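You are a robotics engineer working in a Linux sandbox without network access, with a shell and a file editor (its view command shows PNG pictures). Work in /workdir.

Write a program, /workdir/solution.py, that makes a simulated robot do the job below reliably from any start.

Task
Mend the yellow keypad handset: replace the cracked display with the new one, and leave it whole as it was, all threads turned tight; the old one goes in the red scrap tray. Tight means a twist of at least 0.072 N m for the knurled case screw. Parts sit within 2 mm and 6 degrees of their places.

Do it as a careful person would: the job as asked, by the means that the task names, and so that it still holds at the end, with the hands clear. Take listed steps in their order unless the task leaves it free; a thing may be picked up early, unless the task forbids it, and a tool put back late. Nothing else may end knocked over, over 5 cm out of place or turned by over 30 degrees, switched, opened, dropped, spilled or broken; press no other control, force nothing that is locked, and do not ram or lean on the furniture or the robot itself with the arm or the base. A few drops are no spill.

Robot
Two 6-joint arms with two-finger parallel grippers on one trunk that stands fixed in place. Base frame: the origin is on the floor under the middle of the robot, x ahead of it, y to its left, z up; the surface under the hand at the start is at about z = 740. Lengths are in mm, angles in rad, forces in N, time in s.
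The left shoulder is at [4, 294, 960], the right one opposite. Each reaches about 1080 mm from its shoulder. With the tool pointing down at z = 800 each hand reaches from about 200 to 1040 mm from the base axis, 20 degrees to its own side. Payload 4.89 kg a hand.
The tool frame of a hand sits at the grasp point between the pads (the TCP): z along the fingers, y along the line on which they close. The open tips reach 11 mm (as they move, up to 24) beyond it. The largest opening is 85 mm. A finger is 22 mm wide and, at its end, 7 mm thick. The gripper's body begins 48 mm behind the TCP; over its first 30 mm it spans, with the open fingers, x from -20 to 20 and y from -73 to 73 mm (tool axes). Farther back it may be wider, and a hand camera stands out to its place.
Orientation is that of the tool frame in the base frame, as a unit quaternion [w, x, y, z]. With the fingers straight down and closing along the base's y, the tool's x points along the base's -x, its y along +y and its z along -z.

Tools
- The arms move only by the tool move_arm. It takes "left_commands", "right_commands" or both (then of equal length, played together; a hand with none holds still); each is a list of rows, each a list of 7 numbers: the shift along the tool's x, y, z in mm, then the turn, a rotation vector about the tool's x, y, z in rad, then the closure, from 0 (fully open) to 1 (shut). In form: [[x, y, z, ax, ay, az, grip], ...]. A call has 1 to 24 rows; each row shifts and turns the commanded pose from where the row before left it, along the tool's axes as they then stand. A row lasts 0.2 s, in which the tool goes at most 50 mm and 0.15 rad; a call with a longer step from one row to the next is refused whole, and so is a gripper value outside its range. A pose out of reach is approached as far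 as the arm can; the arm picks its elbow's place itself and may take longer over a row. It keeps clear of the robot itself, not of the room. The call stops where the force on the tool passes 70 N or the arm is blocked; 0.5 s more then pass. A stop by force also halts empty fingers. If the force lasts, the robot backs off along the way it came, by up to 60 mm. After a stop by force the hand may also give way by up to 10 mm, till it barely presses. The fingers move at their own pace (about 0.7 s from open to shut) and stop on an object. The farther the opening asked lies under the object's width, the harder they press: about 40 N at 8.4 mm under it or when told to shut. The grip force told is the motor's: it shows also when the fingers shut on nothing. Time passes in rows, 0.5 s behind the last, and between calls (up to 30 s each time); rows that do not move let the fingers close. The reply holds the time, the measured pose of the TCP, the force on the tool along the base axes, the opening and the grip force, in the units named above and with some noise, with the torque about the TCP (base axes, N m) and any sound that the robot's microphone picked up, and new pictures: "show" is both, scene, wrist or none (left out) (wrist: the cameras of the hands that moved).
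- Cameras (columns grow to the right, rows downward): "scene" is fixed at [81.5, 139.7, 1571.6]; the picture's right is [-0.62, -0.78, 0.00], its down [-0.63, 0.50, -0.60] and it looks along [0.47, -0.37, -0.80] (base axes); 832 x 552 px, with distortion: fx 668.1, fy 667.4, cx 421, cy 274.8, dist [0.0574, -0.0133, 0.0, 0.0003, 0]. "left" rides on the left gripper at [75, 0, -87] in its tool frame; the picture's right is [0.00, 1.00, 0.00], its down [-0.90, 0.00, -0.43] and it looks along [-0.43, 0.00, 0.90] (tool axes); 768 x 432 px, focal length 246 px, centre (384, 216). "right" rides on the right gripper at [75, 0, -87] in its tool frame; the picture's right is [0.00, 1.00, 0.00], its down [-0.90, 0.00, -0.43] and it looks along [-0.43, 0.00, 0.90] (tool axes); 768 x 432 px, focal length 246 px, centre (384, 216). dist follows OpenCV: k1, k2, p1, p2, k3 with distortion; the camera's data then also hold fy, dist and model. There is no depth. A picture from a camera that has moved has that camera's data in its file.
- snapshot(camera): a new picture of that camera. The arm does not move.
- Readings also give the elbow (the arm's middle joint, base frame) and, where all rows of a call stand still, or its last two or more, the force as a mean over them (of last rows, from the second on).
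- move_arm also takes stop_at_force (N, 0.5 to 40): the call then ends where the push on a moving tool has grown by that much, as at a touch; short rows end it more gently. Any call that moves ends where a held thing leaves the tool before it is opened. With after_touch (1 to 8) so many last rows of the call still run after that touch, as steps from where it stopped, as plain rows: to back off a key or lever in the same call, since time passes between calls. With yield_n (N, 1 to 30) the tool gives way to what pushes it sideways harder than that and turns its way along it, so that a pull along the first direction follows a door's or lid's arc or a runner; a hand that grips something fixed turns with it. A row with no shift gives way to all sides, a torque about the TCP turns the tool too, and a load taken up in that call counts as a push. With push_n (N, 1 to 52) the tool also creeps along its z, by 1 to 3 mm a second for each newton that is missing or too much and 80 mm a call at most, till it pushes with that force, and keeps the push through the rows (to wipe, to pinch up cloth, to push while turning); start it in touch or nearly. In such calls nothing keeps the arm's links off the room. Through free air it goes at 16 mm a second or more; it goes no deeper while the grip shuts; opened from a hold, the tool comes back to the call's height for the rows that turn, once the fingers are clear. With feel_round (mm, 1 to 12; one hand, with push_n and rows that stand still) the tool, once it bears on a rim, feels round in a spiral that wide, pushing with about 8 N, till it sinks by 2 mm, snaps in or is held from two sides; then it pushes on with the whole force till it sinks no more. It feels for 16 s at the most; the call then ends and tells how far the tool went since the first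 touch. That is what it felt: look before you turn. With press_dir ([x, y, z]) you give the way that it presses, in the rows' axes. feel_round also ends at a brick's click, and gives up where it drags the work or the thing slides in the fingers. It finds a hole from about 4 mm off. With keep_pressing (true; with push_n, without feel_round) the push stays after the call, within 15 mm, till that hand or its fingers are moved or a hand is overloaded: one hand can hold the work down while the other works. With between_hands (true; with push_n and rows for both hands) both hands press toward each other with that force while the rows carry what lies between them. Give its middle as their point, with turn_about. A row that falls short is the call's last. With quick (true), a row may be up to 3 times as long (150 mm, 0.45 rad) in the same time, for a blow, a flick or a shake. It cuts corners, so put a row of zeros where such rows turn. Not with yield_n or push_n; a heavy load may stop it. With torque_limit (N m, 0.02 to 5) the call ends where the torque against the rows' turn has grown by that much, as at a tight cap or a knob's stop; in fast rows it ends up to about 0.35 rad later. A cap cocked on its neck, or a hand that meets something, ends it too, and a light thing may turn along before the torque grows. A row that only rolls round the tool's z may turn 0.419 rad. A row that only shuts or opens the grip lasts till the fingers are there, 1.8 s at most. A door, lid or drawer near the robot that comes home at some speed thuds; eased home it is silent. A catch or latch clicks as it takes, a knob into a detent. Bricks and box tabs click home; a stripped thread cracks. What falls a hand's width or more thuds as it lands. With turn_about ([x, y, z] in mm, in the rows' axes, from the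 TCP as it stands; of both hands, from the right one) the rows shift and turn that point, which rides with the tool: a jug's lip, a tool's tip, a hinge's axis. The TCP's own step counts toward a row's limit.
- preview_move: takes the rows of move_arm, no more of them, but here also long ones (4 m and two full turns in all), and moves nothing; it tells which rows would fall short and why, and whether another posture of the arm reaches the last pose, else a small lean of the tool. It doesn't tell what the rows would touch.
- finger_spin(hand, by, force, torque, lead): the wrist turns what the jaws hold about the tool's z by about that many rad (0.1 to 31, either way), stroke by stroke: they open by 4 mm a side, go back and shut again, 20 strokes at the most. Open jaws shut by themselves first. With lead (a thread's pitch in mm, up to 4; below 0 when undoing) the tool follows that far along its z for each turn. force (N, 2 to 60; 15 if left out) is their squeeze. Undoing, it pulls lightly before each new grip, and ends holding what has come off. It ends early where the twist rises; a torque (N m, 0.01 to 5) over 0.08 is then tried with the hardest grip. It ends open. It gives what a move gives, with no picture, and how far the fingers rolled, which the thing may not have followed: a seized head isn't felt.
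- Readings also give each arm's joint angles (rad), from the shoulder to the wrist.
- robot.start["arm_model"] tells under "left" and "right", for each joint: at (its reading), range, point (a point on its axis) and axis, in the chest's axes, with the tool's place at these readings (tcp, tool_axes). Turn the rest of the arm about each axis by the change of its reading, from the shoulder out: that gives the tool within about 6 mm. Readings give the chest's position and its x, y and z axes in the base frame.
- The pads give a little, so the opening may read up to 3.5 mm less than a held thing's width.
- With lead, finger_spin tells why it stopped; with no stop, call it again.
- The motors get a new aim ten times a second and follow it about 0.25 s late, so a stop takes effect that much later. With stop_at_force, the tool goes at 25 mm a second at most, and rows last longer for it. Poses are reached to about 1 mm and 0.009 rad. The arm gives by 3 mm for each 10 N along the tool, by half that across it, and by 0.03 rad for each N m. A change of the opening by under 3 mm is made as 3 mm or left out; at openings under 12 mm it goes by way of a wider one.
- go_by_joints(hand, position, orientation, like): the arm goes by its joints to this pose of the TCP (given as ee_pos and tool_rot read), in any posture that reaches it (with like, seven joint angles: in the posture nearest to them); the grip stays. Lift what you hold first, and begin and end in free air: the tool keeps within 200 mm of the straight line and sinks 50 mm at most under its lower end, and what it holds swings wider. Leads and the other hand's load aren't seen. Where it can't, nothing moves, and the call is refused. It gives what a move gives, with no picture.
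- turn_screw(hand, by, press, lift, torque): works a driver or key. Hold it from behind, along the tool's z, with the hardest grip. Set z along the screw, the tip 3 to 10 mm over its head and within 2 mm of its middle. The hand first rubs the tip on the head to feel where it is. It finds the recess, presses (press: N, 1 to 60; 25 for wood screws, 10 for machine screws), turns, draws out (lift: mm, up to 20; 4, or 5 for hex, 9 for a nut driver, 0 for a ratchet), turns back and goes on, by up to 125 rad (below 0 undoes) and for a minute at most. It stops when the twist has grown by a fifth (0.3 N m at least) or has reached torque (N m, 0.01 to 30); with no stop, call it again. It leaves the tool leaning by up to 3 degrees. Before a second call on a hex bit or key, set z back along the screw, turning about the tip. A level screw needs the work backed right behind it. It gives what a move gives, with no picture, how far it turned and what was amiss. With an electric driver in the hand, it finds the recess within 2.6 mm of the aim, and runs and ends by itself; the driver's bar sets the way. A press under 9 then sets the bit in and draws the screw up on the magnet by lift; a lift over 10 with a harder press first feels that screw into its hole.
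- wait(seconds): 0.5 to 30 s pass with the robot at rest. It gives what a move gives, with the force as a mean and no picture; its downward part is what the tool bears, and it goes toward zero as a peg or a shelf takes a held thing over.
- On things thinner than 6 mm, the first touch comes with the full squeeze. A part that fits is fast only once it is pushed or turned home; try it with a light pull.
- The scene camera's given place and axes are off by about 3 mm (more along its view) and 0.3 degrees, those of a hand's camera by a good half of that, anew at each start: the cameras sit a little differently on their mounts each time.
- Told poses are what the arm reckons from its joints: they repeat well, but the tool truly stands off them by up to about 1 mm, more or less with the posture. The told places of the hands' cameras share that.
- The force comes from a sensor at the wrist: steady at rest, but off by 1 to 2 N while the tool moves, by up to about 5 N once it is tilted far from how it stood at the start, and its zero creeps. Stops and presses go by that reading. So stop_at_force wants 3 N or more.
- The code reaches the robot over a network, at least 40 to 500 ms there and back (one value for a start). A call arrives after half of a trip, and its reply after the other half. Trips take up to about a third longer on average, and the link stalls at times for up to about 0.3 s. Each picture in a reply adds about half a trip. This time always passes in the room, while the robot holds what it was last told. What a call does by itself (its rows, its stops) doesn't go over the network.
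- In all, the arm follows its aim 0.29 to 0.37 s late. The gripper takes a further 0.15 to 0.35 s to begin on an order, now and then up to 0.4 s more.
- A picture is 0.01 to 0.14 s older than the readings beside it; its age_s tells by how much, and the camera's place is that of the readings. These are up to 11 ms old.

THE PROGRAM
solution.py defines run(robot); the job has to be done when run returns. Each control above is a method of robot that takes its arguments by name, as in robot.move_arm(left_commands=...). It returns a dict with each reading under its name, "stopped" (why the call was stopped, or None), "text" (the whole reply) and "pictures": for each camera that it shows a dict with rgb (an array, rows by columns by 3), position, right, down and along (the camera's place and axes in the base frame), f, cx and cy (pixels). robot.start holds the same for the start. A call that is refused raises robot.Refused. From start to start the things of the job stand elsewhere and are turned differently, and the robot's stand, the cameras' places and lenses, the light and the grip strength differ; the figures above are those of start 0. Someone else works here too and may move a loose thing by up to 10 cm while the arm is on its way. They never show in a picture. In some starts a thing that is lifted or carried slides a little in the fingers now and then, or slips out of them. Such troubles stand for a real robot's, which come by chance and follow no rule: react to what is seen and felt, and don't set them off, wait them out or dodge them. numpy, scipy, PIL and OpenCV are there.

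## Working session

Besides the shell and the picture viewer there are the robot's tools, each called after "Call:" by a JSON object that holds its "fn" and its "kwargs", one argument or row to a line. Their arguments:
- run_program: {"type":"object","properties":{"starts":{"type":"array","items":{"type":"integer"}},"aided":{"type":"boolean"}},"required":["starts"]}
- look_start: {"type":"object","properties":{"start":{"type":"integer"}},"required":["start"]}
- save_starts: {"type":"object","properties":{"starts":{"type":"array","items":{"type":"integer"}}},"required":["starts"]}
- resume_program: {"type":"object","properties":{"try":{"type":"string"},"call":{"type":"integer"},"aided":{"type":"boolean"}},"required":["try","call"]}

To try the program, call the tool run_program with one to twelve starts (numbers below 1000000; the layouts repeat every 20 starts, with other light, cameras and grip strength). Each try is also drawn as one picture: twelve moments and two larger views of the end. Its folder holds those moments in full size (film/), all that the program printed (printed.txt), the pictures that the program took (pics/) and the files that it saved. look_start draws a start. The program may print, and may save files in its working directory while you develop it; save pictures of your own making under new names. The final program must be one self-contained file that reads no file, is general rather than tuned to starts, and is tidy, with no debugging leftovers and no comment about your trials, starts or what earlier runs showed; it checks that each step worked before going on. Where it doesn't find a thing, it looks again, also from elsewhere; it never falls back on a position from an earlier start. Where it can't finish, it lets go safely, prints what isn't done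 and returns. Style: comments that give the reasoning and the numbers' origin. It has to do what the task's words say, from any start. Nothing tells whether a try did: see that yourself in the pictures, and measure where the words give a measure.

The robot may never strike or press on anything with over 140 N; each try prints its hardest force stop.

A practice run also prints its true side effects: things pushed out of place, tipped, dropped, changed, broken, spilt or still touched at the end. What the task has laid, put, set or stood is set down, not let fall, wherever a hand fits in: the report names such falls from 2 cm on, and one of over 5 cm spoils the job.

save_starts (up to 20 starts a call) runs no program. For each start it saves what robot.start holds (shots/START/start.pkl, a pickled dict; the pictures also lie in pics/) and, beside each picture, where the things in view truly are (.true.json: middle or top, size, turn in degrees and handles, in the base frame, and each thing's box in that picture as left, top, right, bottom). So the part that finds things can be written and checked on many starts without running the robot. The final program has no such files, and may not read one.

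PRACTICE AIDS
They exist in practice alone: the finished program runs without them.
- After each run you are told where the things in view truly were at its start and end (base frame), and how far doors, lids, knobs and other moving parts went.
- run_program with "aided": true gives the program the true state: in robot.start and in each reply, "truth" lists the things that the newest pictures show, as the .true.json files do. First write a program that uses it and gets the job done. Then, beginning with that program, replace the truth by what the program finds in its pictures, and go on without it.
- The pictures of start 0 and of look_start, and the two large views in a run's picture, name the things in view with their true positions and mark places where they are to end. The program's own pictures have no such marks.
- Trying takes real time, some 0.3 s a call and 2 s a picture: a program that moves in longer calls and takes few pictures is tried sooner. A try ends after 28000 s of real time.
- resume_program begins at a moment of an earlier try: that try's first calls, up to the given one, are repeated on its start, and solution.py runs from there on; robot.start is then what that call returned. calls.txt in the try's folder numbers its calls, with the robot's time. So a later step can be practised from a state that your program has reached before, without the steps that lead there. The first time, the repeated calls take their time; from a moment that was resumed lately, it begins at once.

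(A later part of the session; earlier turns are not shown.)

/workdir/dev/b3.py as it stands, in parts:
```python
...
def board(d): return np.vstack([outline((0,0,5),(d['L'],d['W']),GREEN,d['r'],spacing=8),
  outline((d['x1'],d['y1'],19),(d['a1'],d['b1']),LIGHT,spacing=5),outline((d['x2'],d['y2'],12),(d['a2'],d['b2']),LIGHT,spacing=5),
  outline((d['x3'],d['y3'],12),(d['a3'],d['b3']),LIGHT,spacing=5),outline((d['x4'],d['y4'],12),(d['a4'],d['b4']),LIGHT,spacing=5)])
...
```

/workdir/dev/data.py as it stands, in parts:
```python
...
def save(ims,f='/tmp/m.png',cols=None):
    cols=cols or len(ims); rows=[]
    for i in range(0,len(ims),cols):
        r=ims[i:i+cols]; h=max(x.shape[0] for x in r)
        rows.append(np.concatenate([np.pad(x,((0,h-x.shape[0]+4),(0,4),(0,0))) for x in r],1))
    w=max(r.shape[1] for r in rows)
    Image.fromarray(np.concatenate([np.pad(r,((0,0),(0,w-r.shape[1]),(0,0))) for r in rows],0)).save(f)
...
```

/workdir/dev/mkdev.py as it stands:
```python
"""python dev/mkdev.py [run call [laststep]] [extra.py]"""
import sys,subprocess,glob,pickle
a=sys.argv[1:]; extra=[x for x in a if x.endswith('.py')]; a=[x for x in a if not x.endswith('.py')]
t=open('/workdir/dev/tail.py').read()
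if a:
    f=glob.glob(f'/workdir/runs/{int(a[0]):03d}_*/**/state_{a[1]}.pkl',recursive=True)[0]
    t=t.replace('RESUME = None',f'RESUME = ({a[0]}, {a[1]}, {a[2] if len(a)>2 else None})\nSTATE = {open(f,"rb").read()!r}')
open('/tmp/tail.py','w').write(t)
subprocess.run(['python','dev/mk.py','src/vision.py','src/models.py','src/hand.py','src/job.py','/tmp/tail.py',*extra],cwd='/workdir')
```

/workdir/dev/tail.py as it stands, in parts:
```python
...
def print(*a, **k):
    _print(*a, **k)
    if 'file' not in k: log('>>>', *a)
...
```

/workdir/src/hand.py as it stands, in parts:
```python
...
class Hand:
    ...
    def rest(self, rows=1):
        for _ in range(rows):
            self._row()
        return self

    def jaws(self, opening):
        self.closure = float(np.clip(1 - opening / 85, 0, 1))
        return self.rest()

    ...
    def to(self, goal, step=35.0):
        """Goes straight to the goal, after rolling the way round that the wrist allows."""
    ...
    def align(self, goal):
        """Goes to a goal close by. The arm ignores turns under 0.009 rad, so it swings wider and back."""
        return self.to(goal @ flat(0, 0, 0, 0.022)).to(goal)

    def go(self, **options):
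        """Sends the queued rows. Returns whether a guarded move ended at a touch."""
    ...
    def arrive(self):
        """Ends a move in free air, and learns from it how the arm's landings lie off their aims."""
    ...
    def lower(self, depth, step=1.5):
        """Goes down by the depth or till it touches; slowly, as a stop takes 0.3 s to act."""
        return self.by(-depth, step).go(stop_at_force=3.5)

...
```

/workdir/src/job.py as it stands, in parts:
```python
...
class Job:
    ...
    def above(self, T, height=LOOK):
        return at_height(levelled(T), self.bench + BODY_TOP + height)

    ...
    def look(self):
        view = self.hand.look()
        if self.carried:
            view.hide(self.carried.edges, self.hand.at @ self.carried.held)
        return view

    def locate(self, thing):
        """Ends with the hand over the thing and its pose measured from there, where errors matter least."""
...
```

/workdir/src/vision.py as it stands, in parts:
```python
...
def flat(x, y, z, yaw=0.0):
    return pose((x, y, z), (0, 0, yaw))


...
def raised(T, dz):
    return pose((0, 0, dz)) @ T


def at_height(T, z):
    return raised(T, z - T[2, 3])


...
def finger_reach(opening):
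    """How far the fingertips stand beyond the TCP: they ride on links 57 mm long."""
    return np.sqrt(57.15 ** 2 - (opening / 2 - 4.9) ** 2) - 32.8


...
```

Call:
{"fn": "resume_program", "kwargs": {
  "try": "012_start22",
  "call": 101,
  "aided": true
}}

```text
start 22: the program ran to its end; ended at 285 s after 33 calls; force stops 0; side effects: none; picture: runs/013_start22/film.png
truly, at the start (base frame, mm): new display middle [560.0, -123.0, 754.0], turned -88.0 degrees; display retainer middle [685.0, -260.0, 765.0], turned -90.0 degrees; keypad middle [657.0, -260.0, 771.0], turned -90.0 degrees; yellow front cover middle [685.0, -260.0, 768.0], turned -90.0 degrees; knurled case screw middle [624.0, -260.0, 774.0], turned -90.0 degrees; knurled case screw middle [746.0, -260.0, 774.0], turned -90.0 degrees; cracked display middle [705.0, -260.0, 764.0], turned -90.0 degrees; red scrap tray top [725.0, -440.0, 744.0], turned -90.0 degrees; processor shield middle [565.0, 109.0, 754.0], turned -90.0 degrees; zoom camera middle [620.0, 109.0, 754.0], turned -90.0 degrees; vibration motor middle [565.0, 161.0, 755.0], turned -90.0 degrees; wide camera middle [620.0, 161.0, 754.0], turned -90.0 degrees; spares board middle [658.0, -59.0, 749.0], turned -88.0 degrees; lens ring middle [675.0, 161.0, 754.0], turned -90.0 degrees; charging port module middle [565.0, 213.0, 755.0], turned -90.0 degrees; sim holder middle [620.0, 213.0, 754.0], turned -90.0 degrees
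truly, at the end (base frame, mm): new display middle [562.0, -123.0, 754.0], turned -88.0 degrees; display retainer middle [735.0, -107.0, 755.0], turned -88.0 degrees; keypad middle [708.0, -108.0, 761.0], turned -88.0 degrees; earpiece capsule middle [782.0, -105.0, 759.0], turned -88.0 degrees; yellow front cover middle [719.0, -8.0, 755.0], turned -88.0 degrees; knurled case screw middle [585.0, -430.0, 753.0], turned -33.0 degrees; knurled case screw middle [586.0, -391.0, 753.0], turned -31.0 degrees; cracked display middle [725.0, -438.0, 746.0], turned -90.0 degrees; red scrap tray top [725.0, -440.0, 744.0], turned -90.0 degrees; spares board middle [661.0, -60.0, 749.0], turned -88.0 degrees; zoom camera middle [620.0, 109.0, 754.0], turned -90.0 degrees; processor shield middle [565.0, 109.0, 754.0], turned -90.0 degrees; module bracket middle [740.0, 109.0, 754.0], turned -90.0 degrees; wide camera middle [620.0, 161.0, 754.0], turned -90.0 degrees; lens ring middle [675.0, 161.0, 754.0], turned -90.0 degrees; handset body middle [685.0, -260.0, 762.0], turned -90.0 degrees
w 0 0.0 touch True tcp-top 23.80 formula 24.14 F [-0.34  0.31  2.95]
w 14 14.1 touch True tcp-top 24.20 formula 24.31 F [-0.56  0.51  2.62]
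w 26 26.0 touch True tcp-top 23.80 formula 23.77 F [-0.16  0.41  2.77]
w 36 36.1 touch True tcp-top 22.80 formula 22.83 F [-0.13 -0.05  2.96]
board w 44 44.0 touch True tcp-top 21.80 formula 21.73 F [-0.25  0.3   2.64]
board w 56 56.1 touch True tcp-top 19.80 formula 19.47 F [-0.15 -0.07  2.96]
board w 70 70.0 touch True tcp-top 16.20 formula 15.78 F [-0.56 -0.2   2.57]
stopped: stopped in row 3 (right hand): the held thing left the tool; the commanded pose is now the measured one. Not done: fit the new display
```

```bash
cd /workdir && cut -c1-250 runs/013_start22/debug.txt | tail -32
```

```text
#110 t=244.7 press<_exp n=3 [560.30 -123.50 780.20 | 0 0 34] F=[-0.56, 0.51, 2.62] Tz=0.01 w=14.1 ff=0.2 q7=0.269 
>>> w 14 14.1 touch True tcp-top 24.20 formula 24.31 F [-0.56  0.51  2.62]
#111 t=245.6 _exp n=1 [560.70 -123.10 787.20 | -2 0 34] F=[0.0, 0.5, -0.8] Tz=-0.04 w=14.1 ff=0.2 q7=0.269 
#112 t=247.3 _exp n=3 [560.70 -122.80 785.50 | -2 0 34] F=[0.0, 0.2, -0.5] Tz=-0.01 w=26.0 ff=0.0 q7=0.269 
#113 t=249.9 _exp n=11 [560.80 -122.80 779.90 | -2 0 34] F=[-0.1, 0.5, 0.2] Tz=-0.01 w=26.0 ff=0.1 q7=0.269 ['stopped in row 9 (right hand): the force on the tool changed by as much as was asked; the commanded pose now l']
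#114 t=251.2 press<_exp n=3 [560.80 -122.70 779.80 | 0 0 34] F=[-0.16, 0.41, 2.77] Tz=-0.02 w=26.0 ff=0.0 q7=0.269 
>>> w 26 26.0 touch True tcp-top 23.80 formula 23.77 F [-0.16  0.41  2.77]
#115 t=252.1 _exp n=1 [560.50 -123.20 786.70 | -2 0 34] F=[0.0, 0.3, -0.5] Tz=-0.02 w=26.0 ff=0.0 q7=0.269 
#116 t=253.7 _exp n=3 [560.20 -123.30 784.50 | -2 0 34] F=[-0.1, 0.3, -0.1] Tz=-0.01 w=36.1 ff=0.1 q7=0.269 
#117 t=256.1 _exp n=11 [560.30 -123.20 778.80 | -2 0 34] F=[0.1, 0.2, 0.7] Tz=0.01 w=36.1 ff=0.1 q7=0.269 ['stopped in row 9 (right hand): the force on the tool changed by as much as was asked; the commanded pose now l']
#118 t=257.4 press<_exp n=3 [560.30 -123.20 778.80 | 0 0 34] F=[-0.13, -0.05, 2.96] Tz=0.0 w=36.1 ff=0.5 q7=0.269 
>>> w 36 36.1 touch True tcp-top 22.80 formula 22.83 F [-0.13 -0.05  2.96]
#119 t=258.2 _exp n=1 [560.00 -123.40 785.60 | -2 0 34] F=[-0.1, 0.2, -0.1] Tz=-0.01 w=36.1 ff=0.2 q7=0.269 
#120 t=259.3 _exp n=2 [560.30 -123.50 812.40 | -2 0 34] F=[-0.2, -0.1, -0.4] Tz=-0.03 w=36.1 ff=0.1 q7=0.269 
#121 t=262.0 _exp n=8 [636.90 -49.70 772.90 | 0 -0 36] F=[-1.2, 0.8, 1.3] Tz=0.01 w=44.0 ff=0.5 q7=0.339 
#122 t=264.5 _exp n=11 [637.40 -50.70 766.80 | -2 0 34] F=[-0.1, 0.5, 0.6] Tz=0.01 w=44.0 ff=0.1 q7=0.339 ['stopped in row 9 (right hand): the force on the tool changed by as much as was asked; the commanded pose now l']
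#123 t=265.8 press<_exp n=3 [637.40 -50.70 766.80 | 0 0 34] F=[-0.25, 0.3, 2.64] Tz=0.03 w=44.0 ff=0.0 q7=0.337 
>>> board w 44 44.0 touch True tcp-top 21.80 formula 21.73 F [-0.25  0.3   2.64]
#124 t=266.6 _exp n=1 [637.40 -50.90 773.20 | -2 0 34] F=[0.1, 0.3, -0.5] Tz=-0.03 w=44.0 ff=0.1 q7=0.339 
#125 t=268.9 _exp n=6 [637.70 -50.70 770.60 | -2 0 34] F=[-0.2, 0.2, 0.3] Tz=-0.01 w=56.1 ff=0.1 q7=0.339 
#126 t=271.5 _exp n=11 [637.70 -51.00 764.90 | 0 0 34] F=[0.2, 0.2, 1.0] Tz=0.0 w=56.1 ff=0.4 q7=0.337 ['stopped in row 10 (right hand): the force on the tool changed by as much as was asked; the commanded pose now ']
#127 t=272.8 press<_exp n=3 [637.70 -51.00 764.80 | 0 0 34] F=[-0.15, -0.07, 2.96] Tz=0.02 w=56.1 ff=0.4 q7=0.337 
>>> board w 56 56.1 touch True tcp-top 19.80 formula 19.47 F [-0.15 -0.07  2.96]
#128 t=273.7 _exp n=1 [637.60 -50.80 771.10 | -2 0 34] F=[0.4, 0.5, -0.7] Tz=-0.03 w=56.1 ff=0.0 q7=0.339 
#129 t=275.9 _exp n=6 [637.50 -51.00 766.60 | -2 0 34] F=[-0.4, 0.1, 0.0] Tz=0.0 w=70.0 ff=0.0 q7=0.337 
#130 t=278.4 _exp n=11 [637.60 -50.90 761.20 | 0 0 34] F=[-0.1, 0.0, 0.5] Tz=-0.01 w=70.0 ff=0.0 q7=0.337 ['stopped in row 9 (right hand): the force on the tool changed by as much as was asked; the commanded pose now l']
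#131 t=279.7 press<_exp n=3 [637.60 -50.90 761.20 | 0 0 34] F=[-0.56, -0.2, 2.57] Tz=0.01 w=70.0 ff=0.6 q7=0.337 
>>> board w 70 70.0 touch True tcp-top 16.20 formula 15.78 F [-0.56 -0.2   2.57]
#132 t=280.6 _exp n=1 [637.50 -51.10 767.80 | -2 0 34] F=[-0.5, 0.3, -0.1] Tz=-0.01 w=70.0 ff=0.1 q7=0.337 
#133 t=282.4 _exp n=3 [636.80 -50.00 774.70 | 0 -2 34] F=[0.0, 0.1, -0.4] Tz=-0.02 w=0.0 ff=33.7 q7=0.339 ['stopped in row 3 (right hand): the held thing left the tool; the commanded pose is now the measured one']
>>> stopped: stopped in row 3 (right hand): the held thing left the tool; the commanded pose is now the measured one. Not done: fit the new display
#134 t=284.7 withdraw n=8 [636.60 -49.90 940.40 | 0 -2 34] F=[0.0, 0.3, -0.4] Tz=0.01 w=0.0 ff=34.1 q7=0.339 
```

View /workdir/runs/013_start22/film.png

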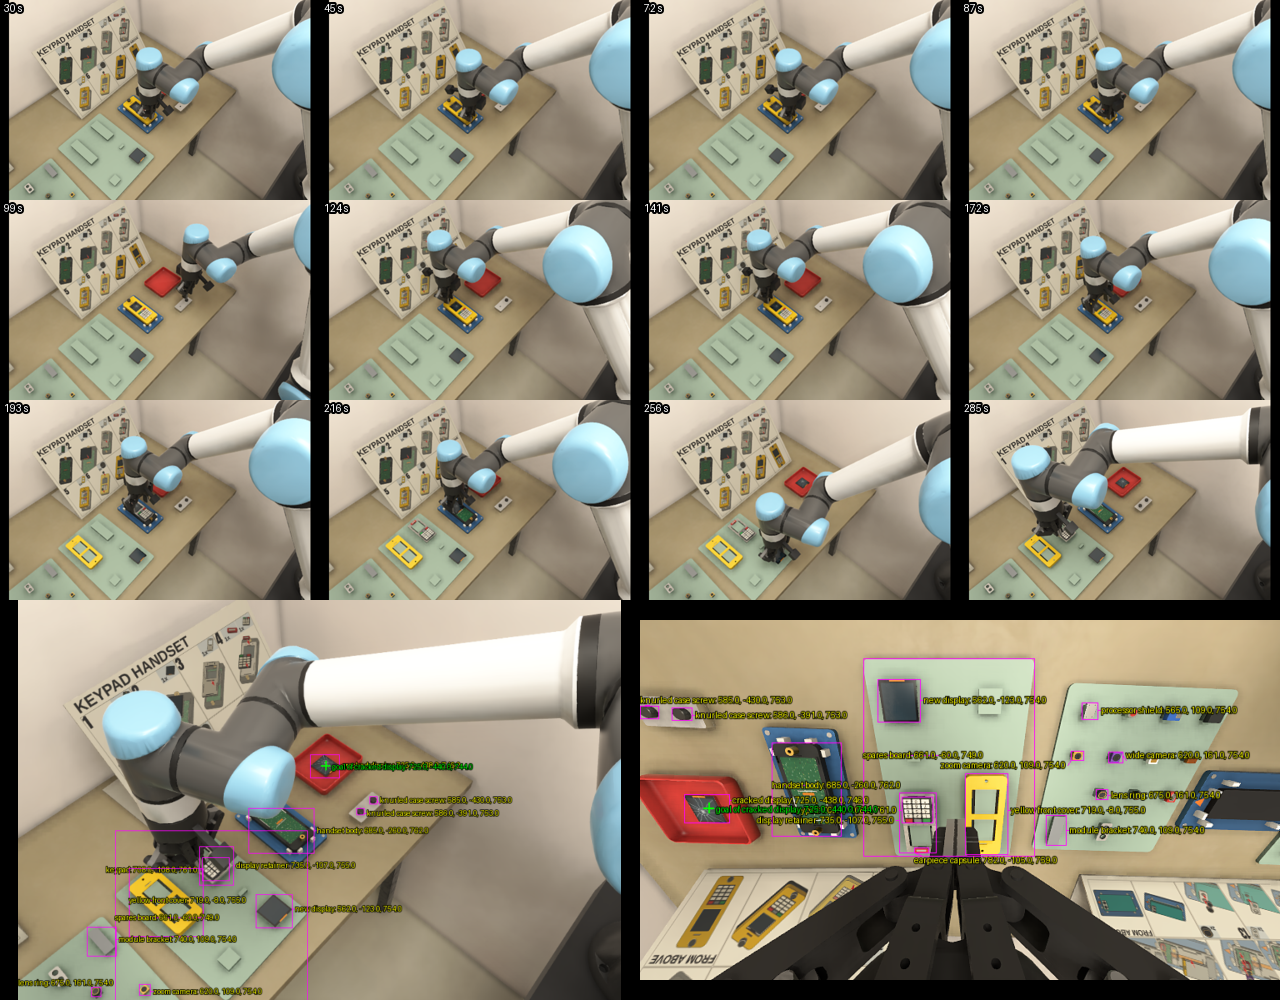

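```bash
cd /workdir && cat > dev/x_reach.py <<'E'
def _exp(self):
    h = self.hand
    self.new.at = self.board.at @ flat(-100, -60, 12)
    h.jaws(55)
    self.locate(self.new)
    home = self.new.at
    for tips in (1.9, 0.5, 1.2, 1.9):
        goal = home @ flat(0, 0, tips + finger_reach(44))
        h.align(at_height(goal, h.aim[2, 3])).to(raised(goal, 8)).go()
        h.lower(8, 2.7)
        h.look()
        h.jaws(35.5).go(); print(tips, 'closed', h.opening, h.at[2, 3], h.force)
        h.look()
        h.rest(3).go(); print(tips, 'later', h.opening, h.at[2, 3], h.force)
        h.jaws(55).to(self.above(h.aim)).arrive(); h.look()
Job.fit_new_display = _exp
E
python dev/mkdev.py 12 101 6 dev/x_reach.py
```

```text
(no output)
```

Call:
{"fn": "resume_program", "kwargs": {
  "try": "012_start22",
  "call": 101,
  "aided": true
}}

```text
start 22: the program ran to its end; ended at 265 s after 35 calls; force stops 0; side effects: none; picture: runs/014_start22/film.png
truly, at the start (base frame, mm): new display middle [560.0, -123.0, 754.0], turned -88.0 degrees; display retainer middle [685.0, -260.0, 765.0], turned -90.0 degrees; keypad middle [657.0, -260.0, 771.0], turned -90.0 degrees; yellow front cover middle [685.0, -260.0, 768.0], turned -90.0 degrees; knurled case screw middle [624.0, -260.0, 774.0], turned -90.0 degrees; knurled case screw middle [746.0, -260.0, 774.0], turned -90.0 degrees; cracked display middle [705.0, -260.0, 764.0], turned -90.0 degrees; red scrap tray top [725.0, -440.0, 744.0], turned -90.0 degrees; processor shield middle [565.0, 109.0, 754.0], turned -90.0 degrees; zoom camera middle [620.0, 109.0, 754.0], turned -90.0 degrees; vibration motor middle [565.0, 161.0, 755.0], turned -90.0 degrees; wide camera middle [620.0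, 161.0, 754.0], turned -90.0 degrees; spares board middle [658.0, -59.0, 749.0], turned -88.0 degrees; lens ring middle [675.0, 161.0, 754.0], turned -90.0 degrees; charging port module middle [565.0, 213.0, 755.0], turned -90.0 degrees; sim holder middle [620.0, 213.0, 754.0], turned -90.0 degrees
truly, at the end (base frame, mm): new display middle [560.0, -113.0, 754.0], turned -84.0 degrees; display retainer middle [733.0, -108.0, 755.0], turned -88.0 degrees; keypad middle [705.0, -109.0, 761.0], turned -88.0 degrees; earpiece capsule middle [780.0, -106.0, 759.0], turned -88.0 degrees; yellow front cover middle [711.0, -9.0, 755.0], turned -87.0 degrees; knurled case screw middle [585.0, -430.0, 753.0], turned -33.0 degrees; knurled case screw middle [586.0, -391.0, 753.0], turned -31.0 degrees; cracked display middle [725.0, -438.0, 746.0], turned -90.0 degrees; red scrap tray top [725.0, -440.0, 744.0], turned -90.0 degrees; spares board middle [658.0, -61.0, 749.0], turned -87.0 degrees; handset body middle [685.0, -260.0, 762.0], turned -90.0 degrees; processor shield middle [565.0, 109.0, 754.0], turned -90.0 degrees; zoom camera middle [620.0, 109.0, 754.0], turned -90.0 degrees; speaker module middle [565.0, 265.0, 755.0], turned -90.0 degrees; charging port module middle [565.0, 213.0, 755.0], turned -90.0 degrees; vibration motor middle [565.0, 161.0, 755.0], turned -90.0 degrees
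1.9 closed 35.6 775.8 [-0.07  0.76  0.82]
1.9 later 35.6 775.9 [-0.23  1.24  0.4 ]
0.5 closed 36.1 775.2 [-0.17  1.13  1.3 ]
0.5 later 36.1 775.2 [0.21 1.2  2.34]
1.2 closed 36.1 775.6 [-0.03  0.49  0.36]
1.2 later 36.1 775.7 [-0.04  0.64  0.75]
1.9 closed 36.1 775.9 [-0.13  0.26  0.87]
1.9 later 36.1 775.9 [-0.07  0.19  1.06]
done: fit the new display
```

```bash
cd /workdir && cut -c1-200 runs/014_start22/debug.txt | head -60; cat > /tmp/a.py <<'E'
import sys; sys.path.insert(0,'dev')
from data import *
fs=sorted(glob.glob('runs/014_start22/pics/*_right.png')); print(fs)
ims=[cv2.resize(np.array(Image.open(f).convert('RGB'))[110:330,250:520],None,fx=2,fy=2,interpolation=cv2.INTER_CUBIC) for f in fs[-12:-3]]
save(ims,cols=3)
E
python /tmp/a.py
```

```text
==== step 5 at call 101
#102 t=232.2 locate<_exp n=14 [560.40 -122.90 812.20 | -2 0 34] F=[-0.2, 0.1, 0.0] Tz=-0.01 w=55.7 ff=0.0 q7=0.269 
#103 PIC look<look<locate<_exp
      truth: new display 560,-123,752 y2 t0; lay retainer 733,-106,752 y2 t0; keypad 705,-107,757 y2 t0; iece capsule 780,-105,757 y2 t0;  front cover 711,-7,749 y2 t0; d case screw 585,-430,746 y57 t
      fit DISPLAY_EDGES ['LEVEL'] [560.42 -123.11 752.06 | 0 -0 36] q=0.93 d=[0.51 0.17 0.00 | 0 -0 -1]
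      fit DISPLAY_EDGES ['LEVEL'] [560.45 -123.12 752.06 | 0 0 -3105] q=0.51 d=[-0.03 0.01 -0.00 | 0 0 0]
      fit DISPLAY_EDGES ['LOOSE'] [560.55 -123.12 751.95 | 10 -11 -3105] q=0.52 d=[-0.10 -0.00 -0.11 | 7 6 -0]
#104 t=233.6 _exp n=3 [560.50 -123.10 783.00 | 0 2 32] F=[-0.1, 0.6, 0.3] Tz=-0.01 w=55.7 ff=0.0 q7=0.271 
#105 t=234.9 lower<_exp n=3 [560.90 -123.20 775.80 | 0 0 32] F=[0.0, 0.3, 0.4] Tz=0.0 w=55.7 ff=0.1 q7=0.271 
#106 PIC look<_exp
      truth: new display 560,-123,752 y2 t0; lay retainer 733,-106,752 y2 t0; keypad 705,-107,757 y2 t0; iece capsule 780,-105,757 y2 t0;  front cover 711,-7,749 y2 t0; d case screw 585,-430,746 y57 t
#107 t=236.6 _exp n=1 [560.70 -123.00 775.80 | 0 0 32] F=[-0.07, 0.76, 0.82] Tz=0.0 w=35.6 ff=0.7 q7=0.269 
>>> 1.9 closed 35.6 775.8 [-0.07  0.76  0.82]
#108 PIC look<_exp
      truth: new display 560,-116,745 y2 t39; lay retainer 733,-106,752 y2 t0; keypad 705,-107,757 y2 t0; iece capsule 780,-105,757 y2 t0;  front cover 711,-7,749 y2 t0; d case screw 585,-430,746 y57 
#109 t=238.0 _exp n=3 [560.70 -123.00 775.90 | 0 0 32] F=[-0.23, 1.24, 0.4] Tz=0.01 w=35.6 ff=0.2 q7=0.269 
>>> 1.9 later 35.6 775.9 [-0.23  1.24  0.4 ]
#110 t=240.1 _exp n=4 [560.50 -123.10 812.00 | 0 0 32] F=[-0.2, 0.8, -0.5] Tz=-0.01 w=54.8 ff=0.1 q7=0.269 
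#111 PIC look<_exp
      truth: new display 560,-113,752 y3 t0; lay retainer 733,-106,752 y2 t0; keypad 705,-107,757 y2 t0; iece capsule 780,-105,757 y2 t0;  front cover 711,-7,749 y2 t0; d case screw 585,-430,746 y57 t
#112 t=241.5 _exp n=3 [560.90 -123.00 782.00 | 0 0 32] F=[-0.2, 0.7, -0.2] Tz=-0.01 w=54.8 ff=0.0 q7=0.272 
#113 t=242.8 lower<_exp n=3 [560.90 -123.00 774.70 | 0 0 32] F=[-0.3, 0.7, -0.1] Tz=-0.02 w=54.8 ff=0.1 q7=0.272 
#114 PIC look<_exp
      truth: new display 560,-113,750 y3 t5; lay retainer 733,-106,752 y2 t0; keypad 705,-107,757 y2 t0; iece capsule 780,-105,757 y2 t0;  front cover 711,-7,749 y2 t0; d case screw 585,-430,746 y57 t
#115 t=244.4 _exp n=1 [560.90 -122.70 775.20 | 2 0 32] F=[-0.17, 1.13, 1.3] Tz=-0.02 w=36.1 ff=0.2 q7=0.271 
>>> 0.5 closed 36.1 775.2 [-0.17  1.13  1.3 ]
#116 PIC look<_exp
      truth: new display 560,-116,745 y2 t27; lay retainer 733,-107,752 y2 t0; keypad 705,-109,757 y2 t0; iece capsule 780,-105,757 y2 t0;  front cover 711,-8,749 y3 t0; d case screw 585,-430,746 y57 
#117 t=245.9 _exp n=3 [560.90 -122.80 775.20 | 2 0 32] F=[0.21, 1.2, 2.34] Tz=-0.02 w=36.1 ff=0.3 q7=0.271 
>>> 0.5 later 36.1 775.2 [0.21 1.2  2.34]
#118 t=247.8 _exp n=4 [560.70 -122.90 811.90 | 2 -2 32] F=[0.1, -0.1, -0.6] Tz=-0.01 w=54.8 ff=0.1 q7=0.271 
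#119 PIC look<_exp
      truth: new display 560,-114,752 y4 t0; lay retainer 733,-107,752 y2 t0; keypad 705,-109,757 y2 t0; iece capsule 780,-105,757 y2 t0;  front cover 711,-9,749 y3 t0; d case screw 585,-430,746 y57 t
#120 t=249.2 _exp n=3 [560.80 -122.60 783.00 | 2 -2 34] F=[0.3, 0.5, 0.3] Tz=-0.01 w=54.8 ff=0.1 q7=0.269 
#121 t=250.5 lower<_exp n=3 [560.90 -122.90 775.40 | 4 -2 34] F=[0.0, 0.1, 0.3] Tz=-0.01 w=54.8 ff=0.0 q7=0.269 
#122 PIC look<_exp
      truth: new display 560,-114,751 y4 t2; lay retainer 733,-107,752 y2 t0; keypad 705,-109,757 y2 t0; iece capsule 780,-105,757 y2 t0;  front cover 711,-9,749 y3 t0; d case screw 585,-430,746 y57 t
#123 t=252.2 _exp n=1 [560.80 -122.90 775.60 | 4 -2 34] F=[-0.03, 0.49, 0.36] Tz=0.0 w=36.1 ff=0.6 q7=0.269 
>>> 1.2 closed 36.1 775.6 [-0.03  0.49  0.36]
#124 PIC look<_exp
      truth: new display 560,-115,745 y4 t23; lay retainer 733,-107,752 y2 t0; keypad 705,-109,757 y2 t0; iece capsule 780,-106,757 y2 t0;  front cover 711,-9,749 y3 t0; d case screw 585,-430,746 y57 
#125 t=253.7 _exp n=3 [560.80 -122.90 775.70 | 4 -2 34] F=[-0.04, 0.64, 0.75] Tz=0.0 w=36.1 ff=0.2 q7=0.269 
>>> 1.2 later 36.1 775.7 [-0.04  0.64  0.75]
#126 t=255.6 _exp n=4 [560.20 -123.20 812.20 | 4 -2 34] F=[0.1, 0.2, -0.3] Tz=-0.02 w=54.8 ff=0.1 q7=0.269 
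#127 PIC look<_exp
      truth: new display 560,-113,752 y6 t0; lay retainer 733,-107,752 y2 t0; keypad 705,-109,757 y2 t0; iece capsule 780,-106,757 y2 t0;  front cover 711,-9,749 y3 t0; d case screw 585,-430,746 y57 t
#128 t=257.0 _exp n=3 [560.60 -122.90 784.10 | 4 -2 32] F=[0.1, 0.0, -0.1] Tz=0.0 w=54.8 ff=0.0 q7=0.271 
#129 t=258.3 lower<_exp n=3 [561.00 -122.90 775.70 | 4 -2 32] F=[-0.1, 0.1, 0.6] Tz=0.01 w=54.8 ff=0.0 q7=0.271 
#130 PIC look<_exp
      truth: new display 560,-113,752 y6 t0; lay retainer 733,-107,752 y2 t0; keypad 705,-109,757 y2 t0; iece capsule 780,-106,757 y2 t0;  front cover 711,-9,749 y3 t0; d case screw 585,-430,746 y57 t
#131 t=259.7 _exp n=1 [561.00 -122.90 775.90 | 4 -4 32] F=[-0.13, 0.26, 0.87] Tz=0.0 w=36.1 ff=0.0 q7=0.271 
>>> 1.9 closed 36.1 775.9 [-0.13  0.26  0.87]
#132 PIC look<_exp
      truth: new display 560,-113,745 y6 t21; lay retainer 733,-107,752 y2 t0; keypad 705,-109,757 y2 t0; iece capsule 780,-106,757 y2 t0;  front cover 711,-9,749 y3 t0; d case screw 585,-430,746 y57 
#133 t=261.1 _exp n=3 [561.00 -122.90 775.90 | 4 -4 32] F=[-0.07, 0.19, 1.06] Tz=0.0 w=36.1 ff=0.2 q7=0.271 
>>> 1.9 later 36.1 775.9 [-0.07  0.19  1.06]
#134 t=263.0 _exp n=4 [560.70 -123.10 812.00 | 4 -2 32] F=[-0.4, 0.3, -0.4] Tz=-0.04 w=54.8 ff=0.0 q7=0.271 
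#135 PIC look<_exp
      truth: new display 560,-113,752 y6 t0; lay retainer 733,-108,752 y2 t0; keypad 705,-109,757 y2 t0; iece capsule 780,-106,757 y2 t0;  front cover 711,-9,749 y3 t0; d case screw 585,-430,746 y57 t
>>> done: fit the new display
['runs/014_start22/pics/132_right.png', 'runs/014_start22/pics/134_right.png', 'runs/014_start22/pics/137_right.png', 'runs/014_start22/pics/139_right.png', 'runs/014_start22/pics/142_right.png', 'runs/014_start22/pics/146_right.png', 'runs/014_start22/pics/148_right.png', 'runs/014_start22/pics/151_right.png', 'runs/014_start22/pics/154_right.png', 'runs/014_start22/pics/156_right.png', 'runs/014_start22/pics/160_right.png', 'runs/014_start22/pics/163_right.png', 'runs/014_start22/pics/165_right.png', 'runs/014_start22/pics/168_right.png']
```

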